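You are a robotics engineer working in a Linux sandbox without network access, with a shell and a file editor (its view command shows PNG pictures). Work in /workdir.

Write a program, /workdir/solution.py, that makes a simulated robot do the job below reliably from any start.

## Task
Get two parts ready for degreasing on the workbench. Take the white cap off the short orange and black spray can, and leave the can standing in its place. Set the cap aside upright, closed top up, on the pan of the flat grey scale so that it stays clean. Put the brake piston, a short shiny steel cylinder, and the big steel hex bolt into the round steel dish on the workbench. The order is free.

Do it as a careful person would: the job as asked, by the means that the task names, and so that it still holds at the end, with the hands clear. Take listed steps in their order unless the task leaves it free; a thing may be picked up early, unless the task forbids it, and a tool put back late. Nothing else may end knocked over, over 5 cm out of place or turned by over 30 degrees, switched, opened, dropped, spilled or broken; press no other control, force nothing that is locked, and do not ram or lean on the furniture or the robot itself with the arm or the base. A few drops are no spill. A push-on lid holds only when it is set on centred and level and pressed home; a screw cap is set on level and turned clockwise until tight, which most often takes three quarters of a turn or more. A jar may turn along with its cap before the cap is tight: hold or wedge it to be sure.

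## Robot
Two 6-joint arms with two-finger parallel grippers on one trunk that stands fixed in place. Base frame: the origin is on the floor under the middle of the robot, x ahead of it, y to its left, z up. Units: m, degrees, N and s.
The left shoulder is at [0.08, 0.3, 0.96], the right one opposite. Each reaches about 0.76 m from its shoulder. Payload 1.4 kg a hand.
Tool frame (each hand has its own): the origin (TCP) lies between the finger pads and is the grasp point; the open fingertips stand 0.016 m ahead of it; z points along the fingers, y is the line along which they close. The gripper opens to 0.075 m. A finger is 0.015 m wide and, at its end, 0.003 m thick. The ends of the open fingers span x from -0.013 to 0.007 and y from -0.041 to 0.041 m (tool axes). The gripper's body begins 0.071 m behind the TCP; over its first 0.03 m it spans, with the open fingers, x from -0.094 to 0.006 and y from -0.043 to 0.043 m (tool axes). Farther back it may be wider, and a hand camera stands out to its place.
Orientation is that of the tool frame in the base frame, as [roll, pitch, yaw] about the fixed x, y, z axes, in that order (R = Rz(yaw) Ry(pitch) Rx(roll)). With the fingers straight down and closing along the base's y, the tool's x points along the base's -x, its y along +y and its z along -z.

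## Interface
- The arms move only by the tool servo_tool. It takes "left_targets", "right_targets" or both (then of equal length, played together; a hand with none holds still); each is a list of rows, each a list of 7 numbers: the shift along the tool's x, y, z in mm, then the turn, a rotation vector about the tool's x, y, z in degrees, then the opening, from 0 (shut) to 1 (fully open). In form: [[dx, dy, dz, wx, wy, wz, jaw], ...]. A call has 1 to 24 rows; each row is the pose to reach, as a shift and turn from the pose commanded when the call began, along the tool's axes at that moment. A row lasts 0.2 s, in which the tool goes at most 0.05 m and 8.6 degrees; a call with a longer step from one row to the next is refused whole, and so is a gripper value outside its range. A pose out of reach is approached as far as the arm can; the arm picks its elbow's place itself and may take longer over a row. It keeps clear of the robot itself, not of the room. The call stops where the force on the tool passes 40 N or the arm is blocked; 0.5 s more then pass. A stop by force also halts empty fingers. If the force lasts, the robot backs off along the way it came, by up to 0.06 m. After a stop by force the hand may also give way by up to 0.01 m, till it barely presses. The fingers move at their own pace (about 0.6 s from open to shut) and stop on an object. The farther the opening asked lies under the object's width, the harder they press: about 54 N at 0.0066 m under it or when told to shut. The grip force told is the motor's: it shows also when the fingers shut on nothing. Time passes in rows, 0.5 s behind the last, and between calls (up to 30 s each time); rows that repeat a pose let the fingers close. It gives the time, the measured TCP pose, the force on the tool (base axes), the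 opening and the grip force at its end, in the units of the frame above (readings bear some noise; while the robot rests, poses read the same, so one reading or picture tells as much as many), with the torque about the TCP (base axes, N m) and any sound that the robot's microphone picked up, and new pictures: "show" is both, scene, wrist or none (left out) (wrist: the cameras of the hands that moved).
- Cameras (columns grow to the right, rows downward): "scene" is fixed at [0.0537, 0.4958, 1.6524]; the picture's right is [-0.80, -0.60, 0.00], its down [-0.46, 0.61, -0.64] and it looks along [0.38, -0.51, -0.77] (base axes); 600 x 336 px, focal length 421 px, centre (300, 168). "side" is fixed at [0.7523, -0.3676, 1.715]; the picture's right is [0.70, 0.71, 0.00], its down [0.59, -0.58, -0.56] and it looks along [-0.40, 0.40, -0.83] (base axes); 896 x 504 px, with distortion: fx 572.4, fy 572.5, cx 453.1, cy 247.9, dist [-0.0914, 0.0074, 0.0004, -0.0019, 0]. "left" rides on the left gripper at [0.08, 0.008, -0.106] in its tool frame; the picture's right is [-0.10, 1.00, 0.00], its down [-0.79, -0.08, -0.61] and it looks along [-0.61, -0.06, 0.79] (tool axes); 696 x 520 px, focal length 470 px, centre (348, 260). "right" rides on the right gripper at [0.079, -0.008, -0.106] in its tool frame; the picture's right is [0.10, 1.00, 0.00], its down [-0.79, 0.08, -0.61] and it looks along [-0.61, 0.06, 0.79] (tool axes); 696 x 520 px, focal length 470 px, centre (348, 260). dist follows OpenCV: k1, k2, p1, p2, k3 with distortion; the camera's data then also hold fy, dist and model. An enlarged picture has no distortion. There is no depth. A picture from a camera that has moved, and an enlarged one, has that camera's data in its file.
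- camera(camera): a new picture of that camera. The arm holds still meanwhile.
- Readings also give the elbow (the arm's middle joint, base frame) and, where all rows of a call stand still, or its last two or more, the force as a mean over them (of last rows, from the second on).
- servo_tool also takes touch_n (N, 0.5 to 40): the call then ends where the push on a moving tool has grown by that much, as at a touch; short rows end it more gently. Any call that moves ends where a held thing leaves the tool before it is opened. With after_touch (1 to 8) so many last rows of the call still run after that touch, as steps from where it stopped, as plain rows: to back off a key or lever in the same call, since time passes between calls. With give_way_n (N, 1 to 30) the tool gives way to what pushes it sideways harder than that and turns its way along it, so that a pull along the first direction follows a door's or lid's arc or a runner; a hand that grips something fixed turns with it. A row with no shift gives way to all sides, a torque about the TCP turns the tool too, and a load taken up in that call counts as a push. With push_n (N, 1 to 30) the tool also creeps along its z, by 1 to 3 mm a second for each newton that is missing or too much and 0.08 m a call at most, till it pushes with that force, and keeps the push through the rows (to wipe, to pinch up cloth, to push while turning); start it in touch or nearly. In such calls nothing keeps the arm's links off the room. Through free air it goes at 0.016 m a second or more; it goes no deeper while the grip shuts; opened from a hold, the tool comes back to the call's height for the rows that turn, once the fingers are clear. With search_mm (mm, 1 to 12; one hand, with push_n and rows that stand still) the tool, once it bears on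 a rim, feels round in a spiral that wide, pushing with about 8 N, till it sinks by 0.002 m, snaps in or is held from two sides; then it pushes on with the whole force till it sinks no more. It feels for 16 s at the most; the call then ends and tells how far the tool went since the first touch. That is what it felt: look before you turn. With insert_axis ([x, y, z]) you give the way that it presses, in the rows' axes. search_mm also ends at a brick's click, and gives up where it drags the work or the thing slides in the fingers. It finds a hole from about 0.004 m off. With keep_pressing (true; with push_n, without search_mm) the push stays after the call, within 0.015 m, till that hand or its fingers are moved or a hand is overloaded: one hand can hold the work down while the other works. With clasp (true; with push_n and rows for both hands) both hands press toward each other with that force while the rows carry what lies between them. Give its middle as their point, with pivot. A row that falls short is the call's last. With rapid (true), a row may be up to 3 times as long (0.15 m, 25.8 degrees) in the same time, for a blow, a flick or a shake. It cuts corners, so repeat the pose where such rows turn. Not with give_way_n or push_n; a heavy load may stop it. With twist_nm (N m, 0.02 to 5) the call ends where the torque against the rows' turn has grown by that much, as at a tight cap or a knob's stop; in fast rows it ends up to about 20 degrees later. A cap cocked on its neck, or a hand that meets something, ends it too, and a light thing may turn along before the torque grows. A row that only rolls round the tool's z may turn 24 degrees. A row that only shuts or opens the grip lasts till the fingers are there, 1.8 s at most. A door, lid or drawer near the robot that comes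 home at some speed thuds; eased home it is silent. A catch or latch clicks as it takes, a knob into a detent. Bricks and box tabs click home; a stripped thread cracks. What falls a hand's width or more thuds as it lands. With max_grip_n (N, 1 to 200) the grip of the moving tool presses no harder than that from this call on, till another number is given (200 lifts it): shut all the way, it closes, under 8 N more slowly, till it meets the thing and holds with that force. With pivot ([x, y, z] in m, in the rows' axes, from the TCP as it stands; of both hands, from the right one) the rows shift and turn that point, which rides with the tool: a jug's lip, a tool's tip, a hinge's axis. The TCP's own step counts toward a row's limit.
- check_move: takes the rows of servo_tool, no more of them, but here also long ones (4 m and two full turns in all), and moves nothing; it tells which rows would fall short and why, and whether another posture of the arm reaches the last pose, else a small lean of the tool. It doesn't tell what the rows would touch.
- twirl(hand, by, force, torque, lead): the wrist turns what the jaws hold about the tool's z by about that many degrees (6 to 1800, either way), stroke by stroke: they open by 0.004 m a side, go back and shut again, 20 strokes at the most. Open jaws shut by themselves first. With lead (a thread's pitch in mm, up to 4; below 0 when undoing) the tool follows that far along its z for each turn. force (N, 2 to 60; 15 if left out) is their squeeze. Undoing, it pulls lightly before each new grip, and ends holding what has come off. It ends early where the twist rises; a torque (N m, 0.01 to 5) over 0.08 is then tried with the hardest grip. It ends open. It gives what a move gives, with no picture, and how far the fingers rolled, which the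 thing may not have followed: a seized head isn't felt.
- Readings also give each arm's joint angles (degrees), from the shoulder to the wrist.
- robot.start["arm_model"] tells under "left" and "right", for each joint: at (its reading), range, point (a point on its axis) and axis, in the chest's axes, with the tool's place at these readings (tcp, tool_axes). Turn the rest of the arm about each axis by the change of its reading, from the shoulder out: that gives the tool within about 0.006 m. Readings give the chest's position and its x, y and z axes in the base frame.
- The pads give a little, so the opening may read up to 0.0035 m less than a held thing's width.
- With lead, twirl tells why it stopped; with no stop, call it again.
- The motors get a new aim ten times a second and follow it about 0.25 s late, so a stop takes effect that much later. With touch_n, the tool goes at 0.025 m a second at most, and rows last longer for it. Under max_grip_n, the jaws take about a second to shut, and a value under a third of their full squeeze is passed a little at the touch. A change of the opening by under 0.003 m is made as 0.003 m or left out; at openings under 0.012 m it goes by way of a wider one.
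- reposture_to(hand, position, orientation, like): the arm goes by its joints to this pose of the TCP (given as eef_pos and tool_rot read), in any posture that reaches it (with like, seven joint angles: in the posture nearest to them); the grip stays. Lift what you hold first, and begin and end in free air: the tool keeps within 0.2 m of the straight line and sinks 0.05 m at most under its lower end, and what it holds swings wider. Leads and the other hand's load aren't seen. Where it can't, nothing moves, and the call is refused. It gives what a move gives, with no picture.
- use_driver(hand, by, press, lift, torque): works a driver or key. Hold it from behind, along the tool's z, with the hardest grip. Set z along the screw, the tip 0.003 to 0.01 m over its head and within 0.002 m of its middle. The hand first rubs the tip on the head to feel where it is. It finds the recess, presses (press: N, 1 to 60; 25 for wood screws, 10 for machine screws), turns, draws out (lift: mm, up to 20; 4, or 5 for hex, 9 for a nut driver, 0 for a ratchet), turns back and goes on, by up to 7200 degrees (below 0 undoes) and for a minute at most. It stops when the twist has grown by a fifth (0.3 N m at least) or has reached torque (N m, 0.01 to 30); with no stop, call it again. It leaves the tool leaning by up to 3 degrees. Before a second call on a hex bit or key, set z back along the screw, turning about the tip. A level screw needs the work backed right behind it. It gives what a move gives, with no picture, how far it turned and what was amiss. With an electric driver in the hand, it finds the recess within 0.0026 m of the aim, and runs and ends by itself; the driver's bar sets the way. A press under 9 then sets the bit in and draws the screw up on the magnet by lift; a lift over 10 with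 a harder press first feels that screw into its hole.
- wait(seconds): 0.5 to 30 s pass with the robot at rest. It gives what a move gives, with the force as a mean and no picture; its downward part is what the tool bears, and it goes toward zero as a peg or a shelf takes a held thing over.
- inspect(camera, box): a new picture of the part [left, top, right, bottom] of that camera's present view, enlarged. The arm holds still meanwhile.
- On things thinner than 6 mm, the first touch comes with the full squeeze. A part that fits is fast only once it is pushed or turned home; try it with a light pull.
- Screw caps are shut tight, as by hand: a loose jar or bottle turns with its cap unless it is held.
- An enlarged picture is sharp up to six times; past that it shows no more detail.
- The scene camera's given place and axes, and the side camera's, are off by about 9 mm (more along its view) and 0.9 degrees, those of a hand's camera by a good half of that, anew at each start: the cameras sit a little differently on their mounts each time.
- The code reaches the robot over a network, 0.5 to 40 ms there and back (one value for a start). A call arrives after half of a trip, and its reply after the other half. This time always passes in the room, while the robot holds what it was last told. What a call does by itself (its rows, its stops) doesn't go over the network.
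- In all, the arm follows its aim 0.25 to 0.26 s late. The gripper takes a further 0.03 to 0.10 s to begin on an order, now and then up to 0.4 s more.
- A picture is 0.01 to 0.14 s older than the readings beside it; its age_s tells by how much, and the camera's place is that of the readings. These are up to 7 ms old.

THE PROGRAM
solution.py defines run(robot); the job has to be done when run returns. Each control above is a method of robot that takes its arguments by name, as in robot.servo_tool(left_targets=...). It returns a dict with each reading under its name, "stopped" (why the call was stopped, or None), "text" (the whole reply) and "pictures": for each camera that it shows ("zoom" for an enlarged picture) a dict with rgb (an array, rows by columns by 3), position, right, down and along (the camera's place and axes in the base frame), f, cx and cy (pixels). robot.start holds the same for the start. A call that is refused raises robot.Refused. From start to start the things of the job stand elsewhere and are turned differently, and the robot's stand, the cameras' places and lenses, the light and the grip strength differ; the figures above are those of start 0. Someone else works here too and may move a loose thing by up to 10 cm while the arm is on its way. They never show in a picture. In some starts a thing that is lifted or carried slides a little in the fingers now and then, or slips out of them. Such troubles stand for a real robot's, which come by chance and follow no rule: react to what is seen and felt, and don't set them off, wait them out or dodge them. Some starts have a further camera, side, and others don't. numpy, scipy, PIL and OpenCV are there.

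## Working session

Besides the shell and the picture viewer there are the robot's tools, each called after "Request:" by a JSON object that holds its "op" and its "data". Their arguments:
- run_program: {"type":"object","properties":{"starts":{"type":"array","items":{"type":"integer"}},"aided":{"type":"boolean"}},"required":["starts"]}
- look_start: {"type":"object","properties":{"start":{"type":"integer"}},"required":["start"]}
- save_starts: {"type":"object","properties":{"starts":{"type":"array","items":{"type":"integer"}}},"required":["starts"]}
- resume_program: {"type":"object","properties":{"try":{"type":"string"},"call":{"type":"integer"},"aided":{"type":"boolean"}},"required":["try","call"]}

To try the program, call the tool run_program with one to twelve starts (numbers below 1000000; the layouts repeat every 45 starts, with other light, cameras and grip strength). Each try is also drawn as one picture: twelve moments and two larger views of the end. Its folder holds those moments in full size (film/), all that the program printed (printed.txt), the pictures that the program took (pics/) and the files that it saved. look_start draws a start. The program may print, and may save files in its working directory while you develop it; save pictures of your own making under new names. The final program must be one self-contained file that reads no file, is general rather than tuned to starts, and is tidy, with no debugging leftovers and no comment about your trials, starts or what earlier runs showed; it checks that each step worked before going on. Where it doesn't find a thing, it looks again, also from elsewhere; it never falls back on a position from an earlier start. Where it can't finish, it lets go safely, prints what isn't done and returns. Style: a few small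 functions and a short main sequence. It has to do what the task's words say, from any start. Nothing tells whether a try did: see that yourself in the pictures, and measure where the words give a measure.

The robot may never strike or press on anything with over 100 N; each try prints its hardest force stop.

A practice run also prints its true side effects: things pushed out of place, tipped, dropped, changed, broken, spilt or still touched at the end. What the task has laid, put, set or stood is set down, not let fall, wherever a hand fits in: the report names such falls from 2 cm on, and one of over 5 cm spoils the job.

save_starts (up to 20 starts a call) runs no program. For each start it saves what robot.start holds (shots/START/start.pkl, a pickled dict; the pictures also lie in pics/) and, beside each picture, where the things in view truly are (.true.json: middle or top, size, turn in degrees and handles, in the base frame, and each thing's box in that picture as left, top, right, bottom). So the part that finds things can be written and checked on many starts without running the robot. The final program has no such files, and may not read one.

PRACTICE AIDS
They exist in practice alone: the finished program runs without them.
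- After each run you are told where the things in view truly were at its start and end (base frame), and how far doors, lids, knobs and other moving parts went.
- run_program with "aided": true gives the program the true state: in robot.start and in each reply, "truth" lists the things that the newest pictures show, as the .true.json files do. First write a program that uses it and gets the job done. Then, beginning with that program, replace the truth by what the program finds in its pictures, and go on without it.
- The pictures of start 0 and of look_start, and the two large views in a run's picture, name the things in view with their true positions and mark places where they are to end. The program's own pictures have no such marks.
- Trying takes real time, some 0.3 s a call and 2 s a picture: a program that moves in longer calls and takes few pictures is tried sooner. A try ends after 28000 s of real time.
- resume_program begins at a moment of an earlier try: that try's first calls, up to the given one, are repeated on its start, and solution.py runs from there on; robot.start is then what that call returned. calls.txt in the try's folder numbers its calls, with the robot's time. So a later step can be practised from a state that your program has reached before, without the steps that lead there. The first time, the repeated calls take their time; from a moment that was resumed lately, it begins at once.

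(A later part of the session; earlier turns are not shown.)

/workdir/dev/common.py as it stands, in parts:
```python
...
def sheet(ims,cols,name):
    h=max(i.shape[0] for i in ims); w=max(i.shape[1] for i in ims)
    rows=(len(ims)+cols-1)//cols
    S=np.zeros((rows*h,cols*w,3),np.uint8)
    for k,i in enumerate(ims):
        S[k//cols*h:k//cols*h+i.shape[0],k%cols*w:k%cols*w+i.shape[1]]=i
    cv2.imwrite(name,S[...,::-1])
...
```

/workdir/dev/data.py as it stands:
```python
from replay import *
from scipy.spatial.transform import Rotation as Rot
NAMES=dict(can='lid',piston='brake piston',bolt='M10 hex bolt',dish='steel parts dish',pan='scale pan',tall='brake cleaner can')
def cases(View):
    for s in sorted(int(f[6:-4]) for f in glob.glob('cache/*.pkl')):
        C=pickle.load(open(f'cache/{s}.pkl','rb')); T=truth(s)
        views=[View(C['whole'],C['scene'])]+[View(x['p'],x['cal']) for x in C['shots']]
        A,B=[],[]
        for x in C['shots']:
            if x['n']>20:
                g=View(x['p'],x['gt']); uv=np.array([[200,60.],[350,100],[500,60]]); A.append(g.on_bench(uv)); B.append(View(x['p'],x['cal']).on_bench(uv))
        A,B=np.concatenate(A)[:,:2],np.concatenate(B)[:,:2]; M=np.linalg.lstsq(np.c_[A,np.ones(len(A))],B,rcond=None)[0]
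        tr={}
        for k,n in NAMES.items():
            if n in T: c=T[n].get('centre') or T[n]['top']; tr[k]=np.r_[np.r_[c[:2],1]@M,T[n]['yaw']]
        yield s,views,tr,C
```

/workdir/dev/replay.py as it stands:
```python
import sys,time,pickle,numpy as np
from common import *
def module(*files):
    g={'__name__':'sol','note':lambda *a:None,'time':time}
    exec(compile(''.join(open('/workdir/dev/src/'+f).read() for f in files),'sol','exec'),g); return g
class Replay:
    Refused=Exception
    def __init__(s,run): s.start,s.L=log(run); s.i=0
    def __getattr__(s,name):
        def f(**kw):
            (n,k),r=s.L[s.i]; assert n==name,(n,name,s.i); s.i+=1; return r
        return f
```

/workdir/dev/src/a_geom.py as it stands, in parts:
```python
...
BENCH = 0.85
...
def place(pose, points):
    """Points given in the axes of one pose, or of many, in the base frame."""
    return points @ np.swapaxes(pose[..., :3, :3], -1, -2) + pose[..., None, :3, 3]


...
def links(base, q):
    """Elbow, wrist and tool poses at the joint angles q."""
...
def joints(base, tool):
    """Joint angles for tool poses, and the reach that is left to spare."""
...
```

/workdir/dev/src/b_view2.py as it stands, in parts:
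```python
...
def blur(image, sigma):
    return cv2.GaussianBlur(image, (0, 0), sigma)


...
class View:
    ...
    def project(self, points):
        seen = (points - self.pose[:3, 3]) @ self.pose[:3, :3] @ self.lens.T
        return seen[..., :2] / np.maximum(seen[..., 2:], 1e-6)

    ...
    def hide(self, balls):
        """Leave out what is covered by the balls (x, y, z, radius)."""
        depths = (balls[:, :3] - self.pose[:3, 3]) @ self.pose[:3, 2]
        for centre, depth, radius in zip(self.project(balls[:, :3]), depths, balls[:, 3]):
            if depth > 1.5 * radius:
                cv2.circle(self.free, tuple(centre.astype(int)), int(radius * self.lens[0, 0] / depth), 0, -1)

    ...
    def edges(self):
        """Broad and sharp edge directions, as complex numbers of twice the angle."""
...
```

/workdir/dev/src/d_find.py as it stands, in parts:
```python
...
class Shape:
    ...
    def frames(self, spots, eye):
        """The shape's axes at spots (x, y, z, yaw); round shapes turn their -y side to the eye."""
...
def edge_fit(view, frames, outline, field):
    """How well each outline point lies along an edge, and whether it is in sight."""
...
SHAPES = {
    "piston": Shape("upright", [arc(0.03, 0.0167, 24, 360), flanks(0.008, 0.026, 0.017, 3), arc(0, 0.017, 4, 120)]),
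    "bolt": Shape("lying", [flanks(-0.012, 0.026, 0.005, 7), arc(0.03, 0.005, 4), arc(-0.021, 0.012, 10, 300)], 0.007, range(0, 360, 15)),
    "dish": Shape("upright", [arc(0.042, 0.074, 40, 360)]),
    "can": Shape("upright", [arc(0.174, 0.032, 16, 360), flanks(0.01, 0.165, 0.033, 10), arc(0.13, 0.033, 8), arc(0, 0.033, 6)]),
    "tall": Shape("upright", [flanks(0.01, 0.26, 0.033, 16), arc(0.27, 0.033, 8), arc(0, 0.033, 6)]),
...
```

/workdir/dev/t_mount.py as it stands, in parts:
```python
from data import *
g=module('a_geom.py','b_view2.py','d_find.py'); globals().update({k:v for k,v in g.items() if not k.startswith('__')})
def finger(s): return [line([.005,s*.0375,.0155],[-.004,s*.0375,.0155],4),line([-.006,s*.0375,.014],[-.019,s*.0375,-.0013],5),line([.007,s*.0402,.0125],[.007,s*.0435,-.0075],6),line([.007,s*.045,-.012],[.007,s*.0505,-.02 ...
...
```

```bash
cd /workdir/dev; cat > src/a2_body.py <<'EOF'


def balls(*chains):
    """Rows of (x, y, z, radius) from chains of (first ball, last ball, count) in millimetres."""
    return np.concatenate([np.linspace(*chain) for chain in chains]) / 1000


FINGER = balls(([1, 2, 10, 6], [-5, 12, -52, 14], 6), ([-10, 4, -1, 8], [-50, 11, -46, 14], 5),
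               ([-28, 12, -55, 14], [-83, 11, -60, 13], 4))
PALM = balls(*[([-8, y, -74, 15], [-80, y, -74, 15], 4) for y in (-28, 0, 28)],
             ([-46, 0, -100, 33], [-44, 0, -170, 31], 3), ([-5, 0, -120, 7], [60, 0, -120, 7], 6))
CAMERA = balls(([86, 0, -117, 15], [86, 0, -117, 15], 1))
WRIST = balls(([0, 0, 0, 45], [-60, 0, 74, 45], 3))
FOREARM_BALLS = balls(([-20, 0, 0, 60], [-20, 0, 210, 50], 5))


def body(base, q, opening, side):
    """The balls that make up an arm at the joint angles q."""
    elbow, wrist, tool = links(base, q)
    finger = FINGER + [0, opening / 2, 0, 0]
    hand = np.r_[finger, finger * [1, -1, 1, 1], PALM, CAMERA + [0, 0.008 * side, 0, 0]]
    centres = np.concatenate([place(pose, part[:, :3])
                              for pose, part in ((tool, hand), (wrist, WRIST), (elbow, FOREARM_BALLS))], -2)
    radii = np.r_[hand, WRIST, FOREARM_BALLS][:, 3:]
    return np.concatenate([centres, np.broadcast_to(radii, centres[..., :1].shape)], -1)
EOF
cat > t_search.py <<'EOF'
from data import *
g=module('a_geom.py','a2_body.py','b_view2.py','d_find.py'); globals().update({k:v for k,v in g.items() if not k.startswith('__')})
def grid(*axes): return np.stack(np.meshgrid(*axes,indexing='ij'),-1).reshape(-1,len(axes))
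def fit(sh,S,views,sharp=0):
    tot=w=0
    for v in views:
        e,seen=edge_fit(v,sh.frames(S,v.pose[:3,3]),sh.outline,v.edges[sharp]); tot=tot+(e*seen).mean(1); w=w+seen.mean(1)
    return tot/(w+.2)
def climb(sh,sp,views):
    for step,k in((.0015,0),(.0007,1)):
        a=np.arange(-2,3)*step; S=sp+grid(a,a,[0],a*35 if len(sh.turns)>1 else [0]); sp=S[fit(sh,S,views,k).argmax()]
    return sp,fit(sh,sp[None],views)[0]
for s,views,tr,C in cases(View):
    for v,x in zip(views[1:],C['shots']):
        sd=1 if x['h']=='left' else -1; base=np.array([.06,.3*sd,.96]); v.hide(body(base,joints(base,x['cal']@np.linalg.inv(x['mount']))[0],.075,sd))
    row=f'{s:2d}'
    for k,sh in SHAPES.items():
        t=time.time(); S=grid(np.arange(.3,.85,.003),np.arange(-.4,.5,.003) if k!='bolt' else np.arange(-.35,.2,.003),[BENCH],sh.turns)
        e=np.concatenate([fit(sh,c,views[:1]) for c in np.array_split(S,len(S)//20000)]); res=[]
        for n in range(6):
            sp,sc=climb(sh,S[e.argmax()],views[:1]); e[np.hypot(*(S[:,:2]-sp[:2]).T)<.02]=-1; res.append((np.hypot(*(sp[:2]-tr[k][:2])),sc,climb(sh,sp,views[:11])[1],sp))
        T=[r for r in res if r[0]<.01]; Fs=[r for r in res if r[0]>.03]
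        row+=f' | {k} '+(f'{T[0][0]*1000:.0f}mm {T[0][1]:.2f}/{T[0][2]:.2f}' if T else '---')+(f' vs {max(r[1] for r in Fs):.2f}/{max(r[2] for r in Fs):.2f}' if Fs else '')
        if k=='bolt': row+=' %.0fs'%(time.time()-t)
    print(row,flush=True)
EOF
time python t_search.py
```

```text
 2 | piston 1mm 0.74/0.77 vs 0.65/0.37 | bolt 2mm 0.54/0.24 vs 0.59/0.19 2s | dish 0mm 0.74/0.78 vs 0.63/0.29 | can 2mm 0.73/0.65 vs 0.36/0.30 | tall 8mm 0.61/0.41 vs 0.43/0.37 | pan 1mm 0.77/0.81 vs 0.48/0.64
 5 | piston 3mm 0.62/0.68 vs 0.70/0.37 | bolt 5mm 0.50/0.56 vs 0.48/0.27 2s | dish 2mm 0.67/0.77 vs 0.56/0.23 | can 3mm 0.68/0.70 vs 0.50/0.17 | tall 6mm 0.63/0.30 vs 0.42/0.19 | pan 3mm 0.65/0.63 vs 0.44/0.43
 6 | piston 1mm 0.70/0.76 vs 0.68/0.69 | bolt 4mm 0.60/0.40 vs 0.59/0.24 2s | dish 3mm 0.70/0.76 vs 0.47/0.18 | can 1mm 0.71/0.60 vs 0.51/0.23 | tall 7mm 0.43/0.36 vs 0.51/0.48 | pan 3mm 0.62/0.72 vs 0.42/0.37
 7 | piston 1mm 0.73/0.65 vs 0.49/0.35 | bolt 0mm 0.51/0.37 vs 0.55/0.27 3s | dish 2mm 0.75/0.79 vs 0.59/0.24 | can 2mm 0.70/0.66 vs 0.51/0.31 | tall 4mm 0.55/0.47 vs 0.67/0.33 | pan 2mm 0.74/0.66 vs 0.45/0.41
 8 | piston 1mm 0.68/0.69 vs 0.62/0.21 | bolt --- vs 0.58/0.21 2s | dish 1mm 0.72/0.77 vs 0.38/0.18 | can 1mm 0.71/0.65 vs 0.53/0.33 | tall 9mm 0.66/0.28 vs 0.63/0.23 | pan 2mm 0.77/0.69 vs 0.50/0.41
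10 | piston 0mm 0.72/0.57 vs 0.59/0.41 | bolt 2mm 0.53/0.42 vs 0.53/0.25 2s | dish 2mm 0.73/0.72 vs 0.45/0.16 | can 0mm 0.73/0.69 vs 0.63/0.31 | tall 6mm 0.55/0.35 vs 0.68/0.28 | pan 1mm 0.73/0.66 vs 0.42/0.29
13 | piston 1mm 0.74/0.76 vs 0.48/0.40 | bolt 3mm 0.51/0.51 vs 0.51/0.36 2s | dish 2mm 0.70/0.78 vs 0.44/0.23 | can 2mm 0.66/0.65 vs 0.47/0.31 | tall 6mm 0.40/0.41 vs 0.57/0.41 | pan 2mm 0.69/0.69 vs 0.60/0.52
14 | piston 1mm 0.70/0.79 vs 0.72/0.26 | bolt --- vs 0.65/0.19 2s | dish 1mm 0.71/0.83 vs 0.43/0.25 | can 1mm 0.69/0.64 vs 0.36/0.31 | tall 8mm 0.66/0.42 vs 0.42/0.12 | pan 3mm 0.64/0.77 vs 0.41/0.49
17 | piston 0mm 0.43/0.74 vs 0.46/0.36 | bolt 1mm 0.64/0.48 vs 0.66/0.23 2s | dish 2mm 0.68/0.76 vs 0.48/0.19 | can 2mm 0.70/0.60 vs 0.49/0.23 | tall 7mm 0.45/0.42 vs 0.52/0.33 | pan 2mm 0.58/0.78 vs 0.36/0.43
18 | piston 2mm 0.62/0.70 vs 0.48/0.42 | bolt 3mm 0.51/0.46 vs 0.47/0.25 2s | dish 0mm 0.63/0.73 vs 0.60/0.29 | can 2mm 0.68/0.65 vs 0.50/0.33 | tall --- vs 0.44/0.52 | pan 3mm 0.64/0.65 vs 0.59/0.37
20 | piston 2mm 0.62/0.63 vs 0.52/0.44 | bolt 4mm 0.51/0.22 vs 0.60/0.28 2s | dish 1mm 0.60/0.66 vs 0.63/0.36 | can 2mm 0.71/0.67 vs 0.39/0.33 | tall 2mm 0.45/0.40 vs 0.58/0.49 | pan 1mm 0.69/0.71 vs 0.49/0.48
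21 | piston 0mm 0.60/0.66 vs 0.55/0.29 | bolt 2mm 0.45/0.43 vs 0.63/0.25 2s | dish 1mm 0.72/0.80 vs 0.67/0.36 | can 2mm 0.67/0.61 vs 0.42/0.30 | tall 8mm 0.69/0.41 vs 0.49/0.21 | pan 3mm 0.66/0.68 vs 0.49/0.56
23 | piston 1mm 0.68/0.64 vs 0.40/0.41 | bolt --- vs 0.60/0.26 2s | dish 5mm 0.65/0.63 vs 0.46/0.22 | can 2mm 0.69/0.68 vs 0.38/0.16 | tall 3mm 0.43/0.26 vs 0.36/0.53 | pan 3mm 0.59/0.56 vs 0.46/0.34
29 | piston 1mm 0.70/0.68 vs 0.61/0.22 | bolt --- vs 0.53/0.20 2s | dish 5mm 0.68/0.73 vs 0.55/0.22 | can 1mm 0.74/0.65 vs 0.53/0.31 | tall 7mm 0.64/0.31 vs 0.57/0.29 | pan 1mm 0.65/0.63 vs 0.36/0.14
real	1m4.201s
user	1m2.960s
sys	0m1.375s
```

```bash
cd /workdir/dev; cat > t_wood.py <<'EOF'
from data import *
g=module('a_geom.py','a2_body.py','b_view2.py','d_find.py'); globals().update({k:v for k,v in g.items() if not k.startswith('__')})
def tints(v):
    r,gr,b=np.moveaxis(np.log(blur(v.rgb.astype(np.float32),1)+4),2,0)
    tone=np.stack([(r-gr)/.1,(r-b)/.17,gr/.7],-1)
    w=np.float32((abs(r-gr-.17)<.2)&(abs(gr-b-.33)<.25)&(gr>3.3))
    ref=np.median(tone[w>0],0)
    for k in range(2):
        w=np.exp(-((tone-ref)**2).sum(2,keepdims=True)/(2-k))
        if k==0:
            sm=lambda a:cv2.blur(cv2.blur(a,(61,61)),(61,61)).reshape(a.shape)
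            ref=(sm(tone*w)+.02*ref)/(sm(w)+.02)
    return w[...,0]
ims=[]
for s,views,tr,C in cases(View):
    if s not in(6,13,14,18,23): continue
    for i in(0,13):
        v=views[i]; w=tints(v); uv=v.project(np.r_[tr['bolt'][:2],BENCH]).astype(int); 
        x=np.clip(uv[0]-240,0,w.shape[1]-480); y=np.clip(uv[1]-170,0,w.shape[0]-340)
        ims+=[v.rgb[y:y+340,x:x+480],np.uint8(w[y:y+340,x:x+480,None]*[255,255,255])]
sheet(ims,4,'a.png')
EOF
python t_wood.py
```

```text
(no output)
```

View /workdir/dev/a.png

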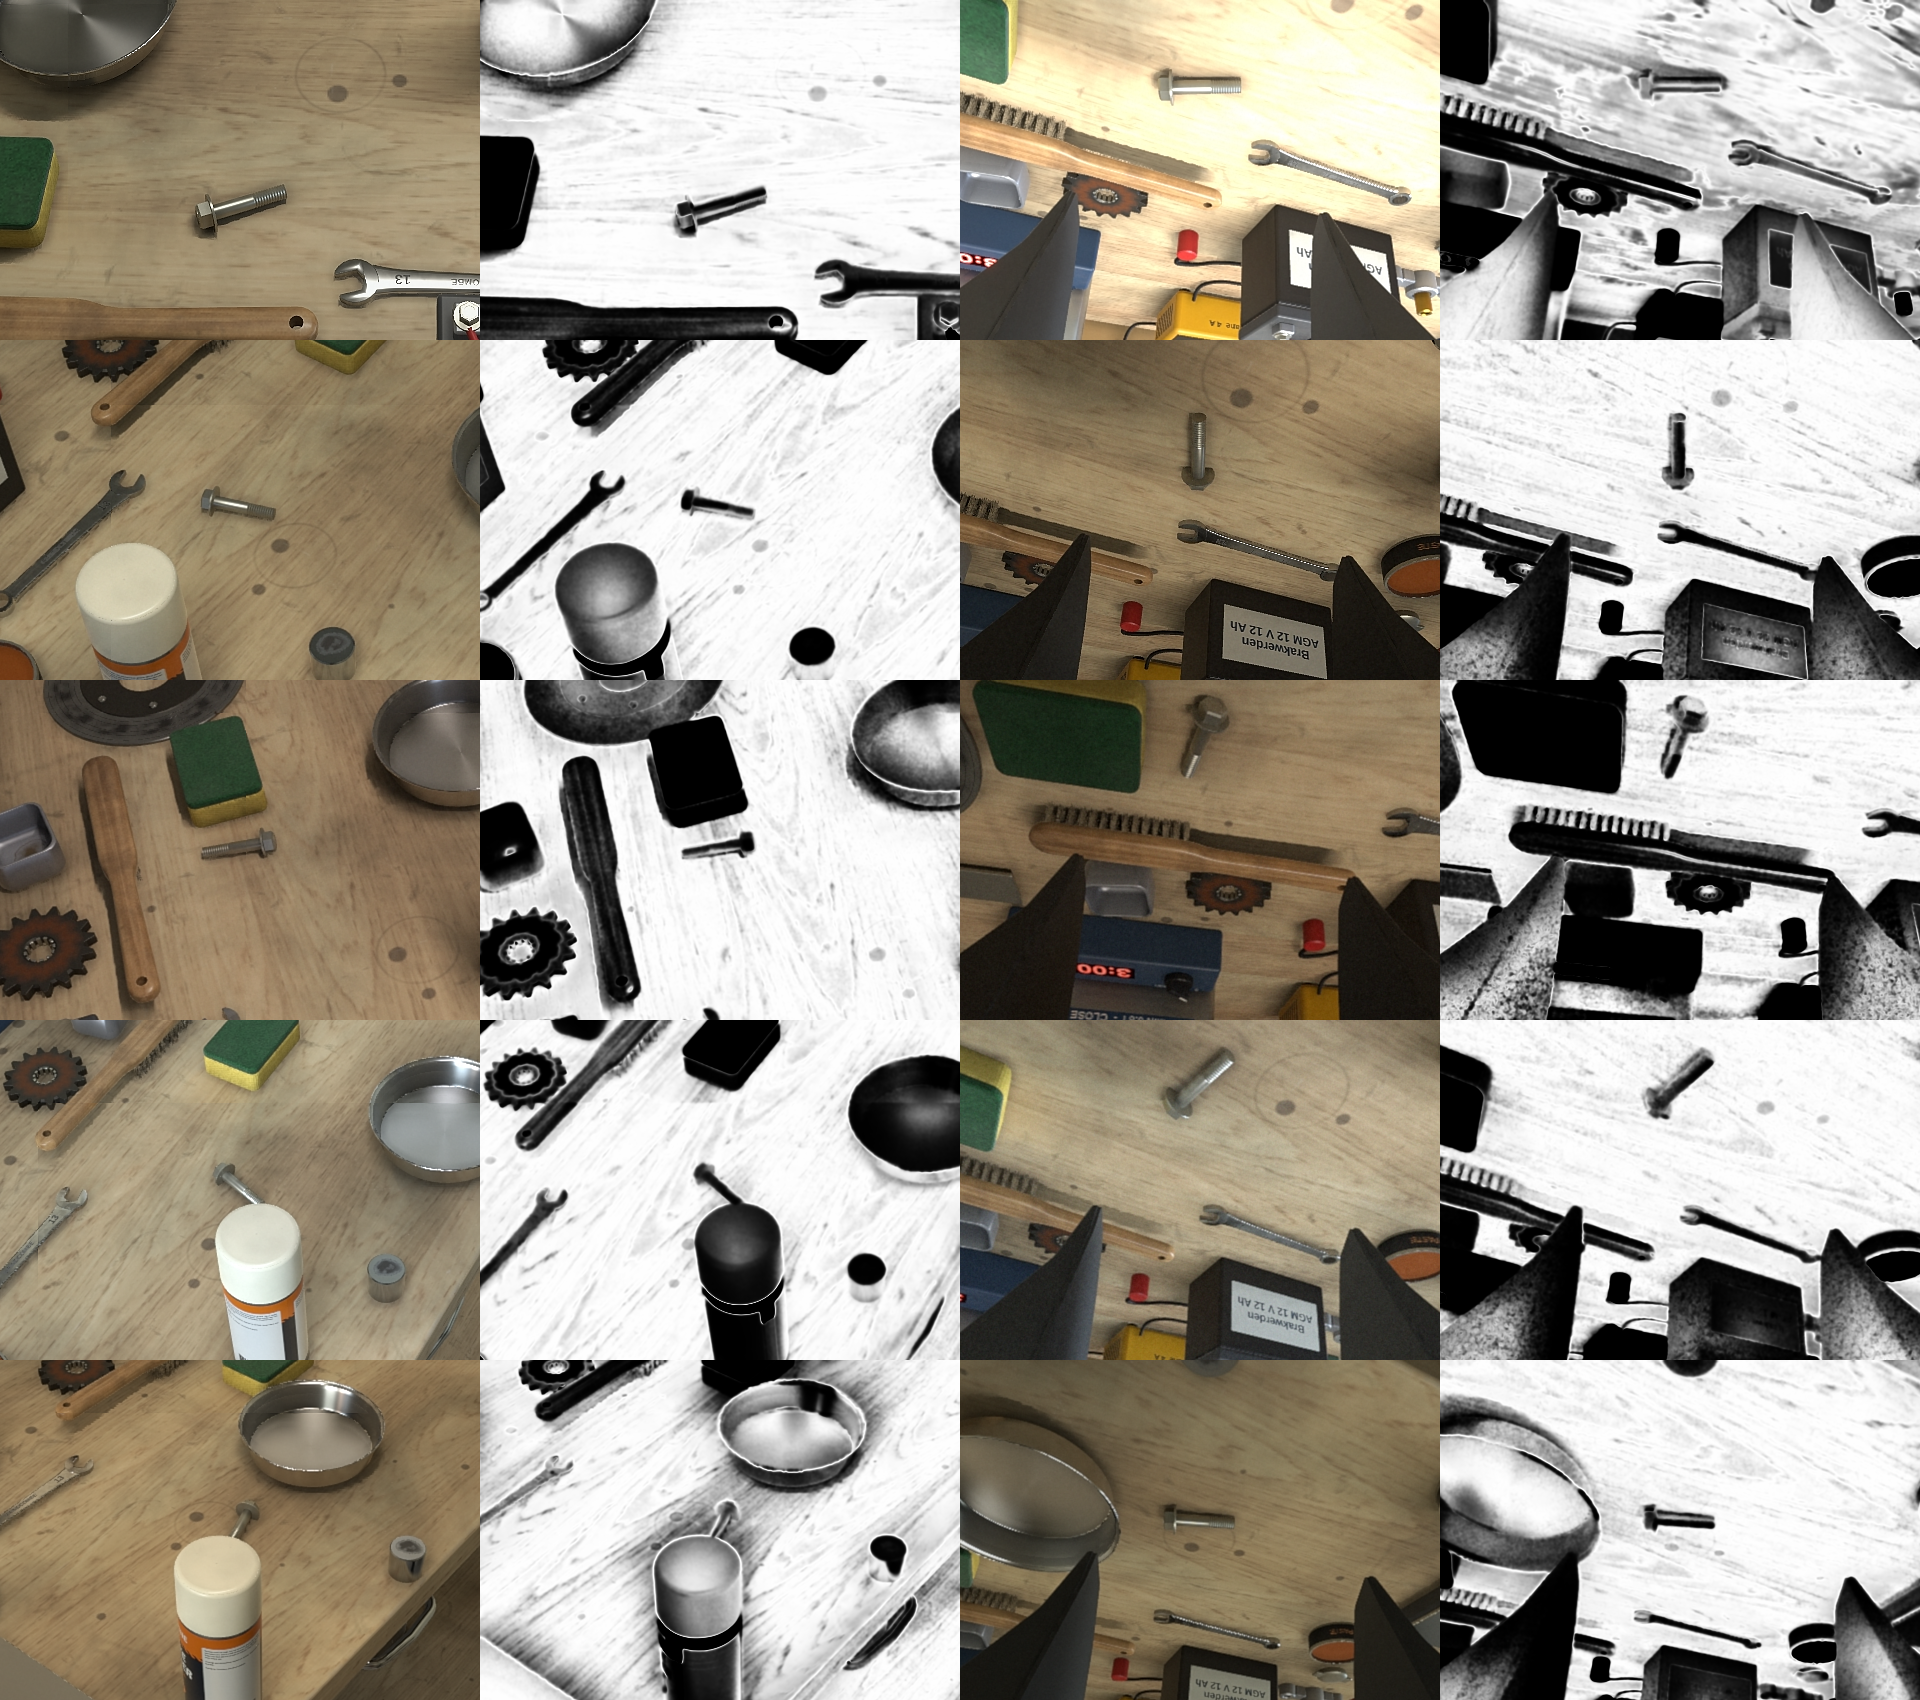

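```bash
cd /workdir/dev; ls -la . src; cat mk.sh; cat src/a_geom.py src/a2_body.py
```

```text
.:
total 13260
drwxr-xr-x 4 agent agent    4096 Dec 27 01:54 .
drwxr-xr-x 7 agent agent    4096 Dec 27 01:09 ..
-rw-r--r-- 1 agent agent 4640518 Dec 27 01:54 a.png
-rw-r--r-- 1 agent agent 4689332 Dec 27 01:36 b.png
-rw-r--r-- 1 agent agent    1854 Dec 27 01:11 base.py
drwxr-xr-x 2 agent agent    4096 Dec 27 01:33 cache
-rw-r--r-- 1 agent agent 1150128 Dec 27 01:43 carve.npy
-rw-r--r-- 1 agent agent    1433 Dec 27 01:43 carve.py
-rw-r--r-- 1 agent agent    1012 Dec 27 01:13 common.py
-rw-r--r-- 1 agent agent     966 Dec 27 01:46 data.py
-rw-r--r-- 1 agent agent    1265 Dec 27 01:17 fitmodel.py
-rw-r--r-- 1 agent agent   10273 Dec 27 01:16 fixedcams.pkl
-rw-r--r-- 1 agent agent   91578 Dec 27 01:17 herr.pkl
-rw-r--r-- 1 agent agent     915 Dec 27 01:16 herr.py
-rw-r--r-- 1 agent agent   10486 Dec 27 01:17 herr.txt
-rw-r--r-- 1 agent agent    1880 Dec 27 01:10 kin.py
-rw-r--r-- 1 agent agent 2860128 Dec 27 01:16 map.npy
-rwxr-xr-x 1 agent agent      65 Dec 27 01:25 mk.sh
-rw-r--r-- 1 agent agent    1653 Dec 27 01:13 mkmap.py
-rw-r--r-- 1 agent agent    3788 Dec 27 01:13 reg.py
-rw-r--r-- 1 agent agent     470 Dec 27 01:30 replay.py
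-rw-r--r-- 1 agent agent     150 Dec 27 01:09 sh.py
drwxr-xr-x 2 agent agent    4096 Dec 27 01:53 src
-rw-r--r-- 1 agent agent    1448 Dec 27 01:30 t_cal.py
-rw-r--r-- 1 agent agent     590 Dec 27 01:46 t_crop.py
-rw-r--r-- 1 agent agent    1223 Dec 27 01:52 t_fing.py
-rw-r--r-- 1 agent agent     982 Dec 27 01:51 t_fit.py
-rw-r--r-- 1 agent agent     613 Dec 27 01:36 t_list.py
-rw-r--r-- 1 agent agent    1740 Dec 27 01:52 t_mount.py
-rw-r--r-- 1 agent agent    1700 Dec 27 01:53 t_search.py
-rw-r--r-- 1 agent agent     283 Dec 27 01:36 t_show.py
-rw-r--r-- 1 agent agent     665 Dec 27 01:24 t_tips.py
-rw-r--r-- 1 agent agent    1014 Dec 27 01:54 t_wood.py
-rw-r--r-- 1 agent agent    1607 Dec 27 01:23 tips.py
-rw-r--r-- 1 agent agent    1074 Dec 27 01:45 twohand.py

src:
total 64
drwxr-xr-x 2 agent agent 4096 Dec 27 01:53 .
drwxr-xr-x 4 agent agent 4096 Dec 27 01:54 ..
-rw-r--r-- 1 agent agent 1285 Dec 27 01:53 a2_body.py
-rw-r--r-- 1 agent agent 3133 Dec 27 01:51 a_geom.py
-rw-r--r-- 1 agent agent 4385 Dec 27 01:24 b_view.py
-rw-r--r-- 1 agent agent 4791 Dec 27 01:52 b_view2.py
-rw-r--r-- 1 agent agent 8226 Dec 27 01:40 c_arm.py
-rw-r--r-- 1 agent agent 3157 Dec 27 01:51 d_find.py
-rw-r--r-- 1 agent agent  730 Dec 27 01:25 x_collect.py
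-rw-r--r-- 1 agent agent 1830 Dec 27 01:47 x_phys.py
-rw-r--r-- 1 agent agent 1151 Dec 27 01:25 x_survey.py
-rw-r--r-- 1 agent agent 1304 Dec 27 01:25 z_dev.py
#!/bin/bash
cd /workdir/dev/src; cat "$@" > /workdir/solution.py
"""Spray cap onto the scale; brake piston and hex bolt into the steel dish.

The hands are first calibrated against the scene camera by the grain of the
bench top. Things are then found by matching their shapes in several views.
Poses are 4 x 4 matrices in the base frame; lengths are metres.
"""
from functools import cached_property

import cv2
import numpy as np
from scipy.optimize import least_squares
from scipy.spatial.transform import Rotation

BENCH = 0.85
UPPER_ARM, FOREARM = 0.264, 0.2522
JOINT_LOW = np.radians([-140, -85, 0, -71, -85, -114])
JOINT_HIGH = np.radians([140, 115, 158, 99, 85, 114])
FINGERTIPS = np.array([[0.007, -0.0388, 0.015], [0.007, 0.0388, 0.015]])


# ---------------------------------------------------------------- geometry

def shift(x, y, z):
    pose = np.tile(np.eye(4), np.broadcast(x, y, z).shape + (1, 1))
    pose[..., 0, 3], pose[..., 1, 3], pose[..., 2, 3] = x, y, z
    return pose


def turn(axis, angle):
    i, j = (axis + 1) % 3, (axis + 2) % 3
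    pose = np.tile(np.eye(4), np.shape(angle) + (1, 1))
    pose[..., i, i] = pose[..., j, j] = np.cos(angle)
    pose[..., j, i], pose[..., i, j] = np.sin(angle), -np.sin(angle)
    return pose


def frame(position, rotation):
    pose = shift(*position)
    pose[:3, :3] = rotation.as_matrix()
    return pose


def twist(six):
    return frame(six[:3], Rotation.from_rotvec(six[3:]))


def place(pose, points):
    """Points given in the axes of one pose, or of many, in the base frame."""
    return points @ np.swapaxes(pose[..., :3, :3], -1, -2) + pose[..., None, :3, 3]


def aim(point, heading, tilt, roll=0.0):
    """Tool pose with the fingers `tilt` degrees up from straight down."""
    return (shift(*np.moveaxis(point, -1, 0)) @ turn(2, np.radians(heading))
            @ turn(1, np.radians(180 - tilt)) @ turn(2, np.radians(roll)))


def links(base, q):
    """Elbow, wrist and tool poses at the joint angles q."""
    q = np.moveaxis(q, -1, 0)
    shoulder = shift(*base) @ turn(2, q[0]) @ shift(0.02, 0, 0) @ turn(1, q[1])
    elbow = shoulder @ shift(0, 0, UPPER_ARM) @ turn(1, q[2])
    wrist = elbow @ shift(0, 0, FOREARM) @ turn(1, q[3])
    flange = wrist @ shift(0, 0, 0.074) @ turn(0, q[4]) @ turn(2, q[5])
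    return elbow, wrist, flange @ shift(0.044, 0, 0.1663)


def joints(base, tool):
    """Joint angles for tool poses, and the reach that is left to spare."""
    x, y, z = np.moveaxis((tool @ shift(-0.044, 0, -0.1663))[..., :3, 3] - base, -1, 0)
    yaw = np.arctan2(y, x)
    m = turn(2, -yaw) @ tool
    pitch = np.arctan2(m[..., 0, 2], m[..., 2, 2]) % (2 * np.pi)
    out, up = np.hypot(x, y) - 0.02 - 0.074 * np.sin(pitch), z - 0.074 * np.cos(pitch)
    cosine = (out ** 2 + up ** 2 - UPPER_ARM ** 2 - FOREARM ** 2) / (2 * UPPER_ARM * FOREARM)
    bend = np.arccos(np.clip(cosine, -1, 1))
    lean = np.arctan2(out, up) - np.arctan2(FOREARM * np.sin(bend), UPPER_ARM + FOREARM * np.cos(bend))
    q = [yaw, lean, bend, pitch - lean - bend, np.arcsin(np.clip(-m[..., 1, 2], -1, 1)),
         np.arctan2(m[..., 1, 0], m[..., 1, 1])]
    return np.stack(q, -1), UPPER_ARM + FOREARM - np.hypot(out, up)


def balls(*chains):
    """Rows of (x, y, z, radius) from chains of (first ball, last ball, count) in millimetres."""
    return np.concatenate([np.linspace(*chain) for chain in chains]) / 1000


FINGER = balls(([1, 2, 10, 6], [-5, 12, -52, 14], 6), ([-10, 4, -1, 8], [-50, 11, -46, 14], 5),
               ([-28, 12, -55, 14], [-83, 11, -60, 13], 4))
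PALM = balls(*[([-8, y, -74, 15], [-80, y, -74, 15], 4) for y in (-28, 0, 28)],
             ([-46, 0, -100, 33], [-44, 0, -170, 31], 3), ([-5, 0, -120, 7], [60, 0, -120, 7], 6))
CAMERA = balls(([86, 0, -117, 15], [86, 0, -117, 15], 1))
WRIST = balls(([0, 0, 0, 45], [-60, 0, 74, 45], 3))
FOREARM_BALLS = balls(([-20, 0, 0, 60], [-20, 0, 210, 50], 5))


def body(base, q, opening, side):
    """The balls that make up an arm at the joint angles q."""
    elbow, wrist, tool = links(base, q)
    finger = FINGER + [0, opening / 2, 0, 0]
    hand = np.r_[finger, finger * [1, -1, 1, 1], PALM, CAMERA + [0, 0.008 * side, 0, 0]]
    centres = np.concatenate([place(pose, part[:, :3])
                              for pose, part in ((tool, hand), (wrist, WRIST), (elbow, FOREARM_BALLS))], -2)
    radii = np.r_[hand, WRIST, FOREARM_BALLS][:, 3:]
    return np.concatenate([centres, np.broadcast_to(radii, centres[..., :1].shape)], -1)
```

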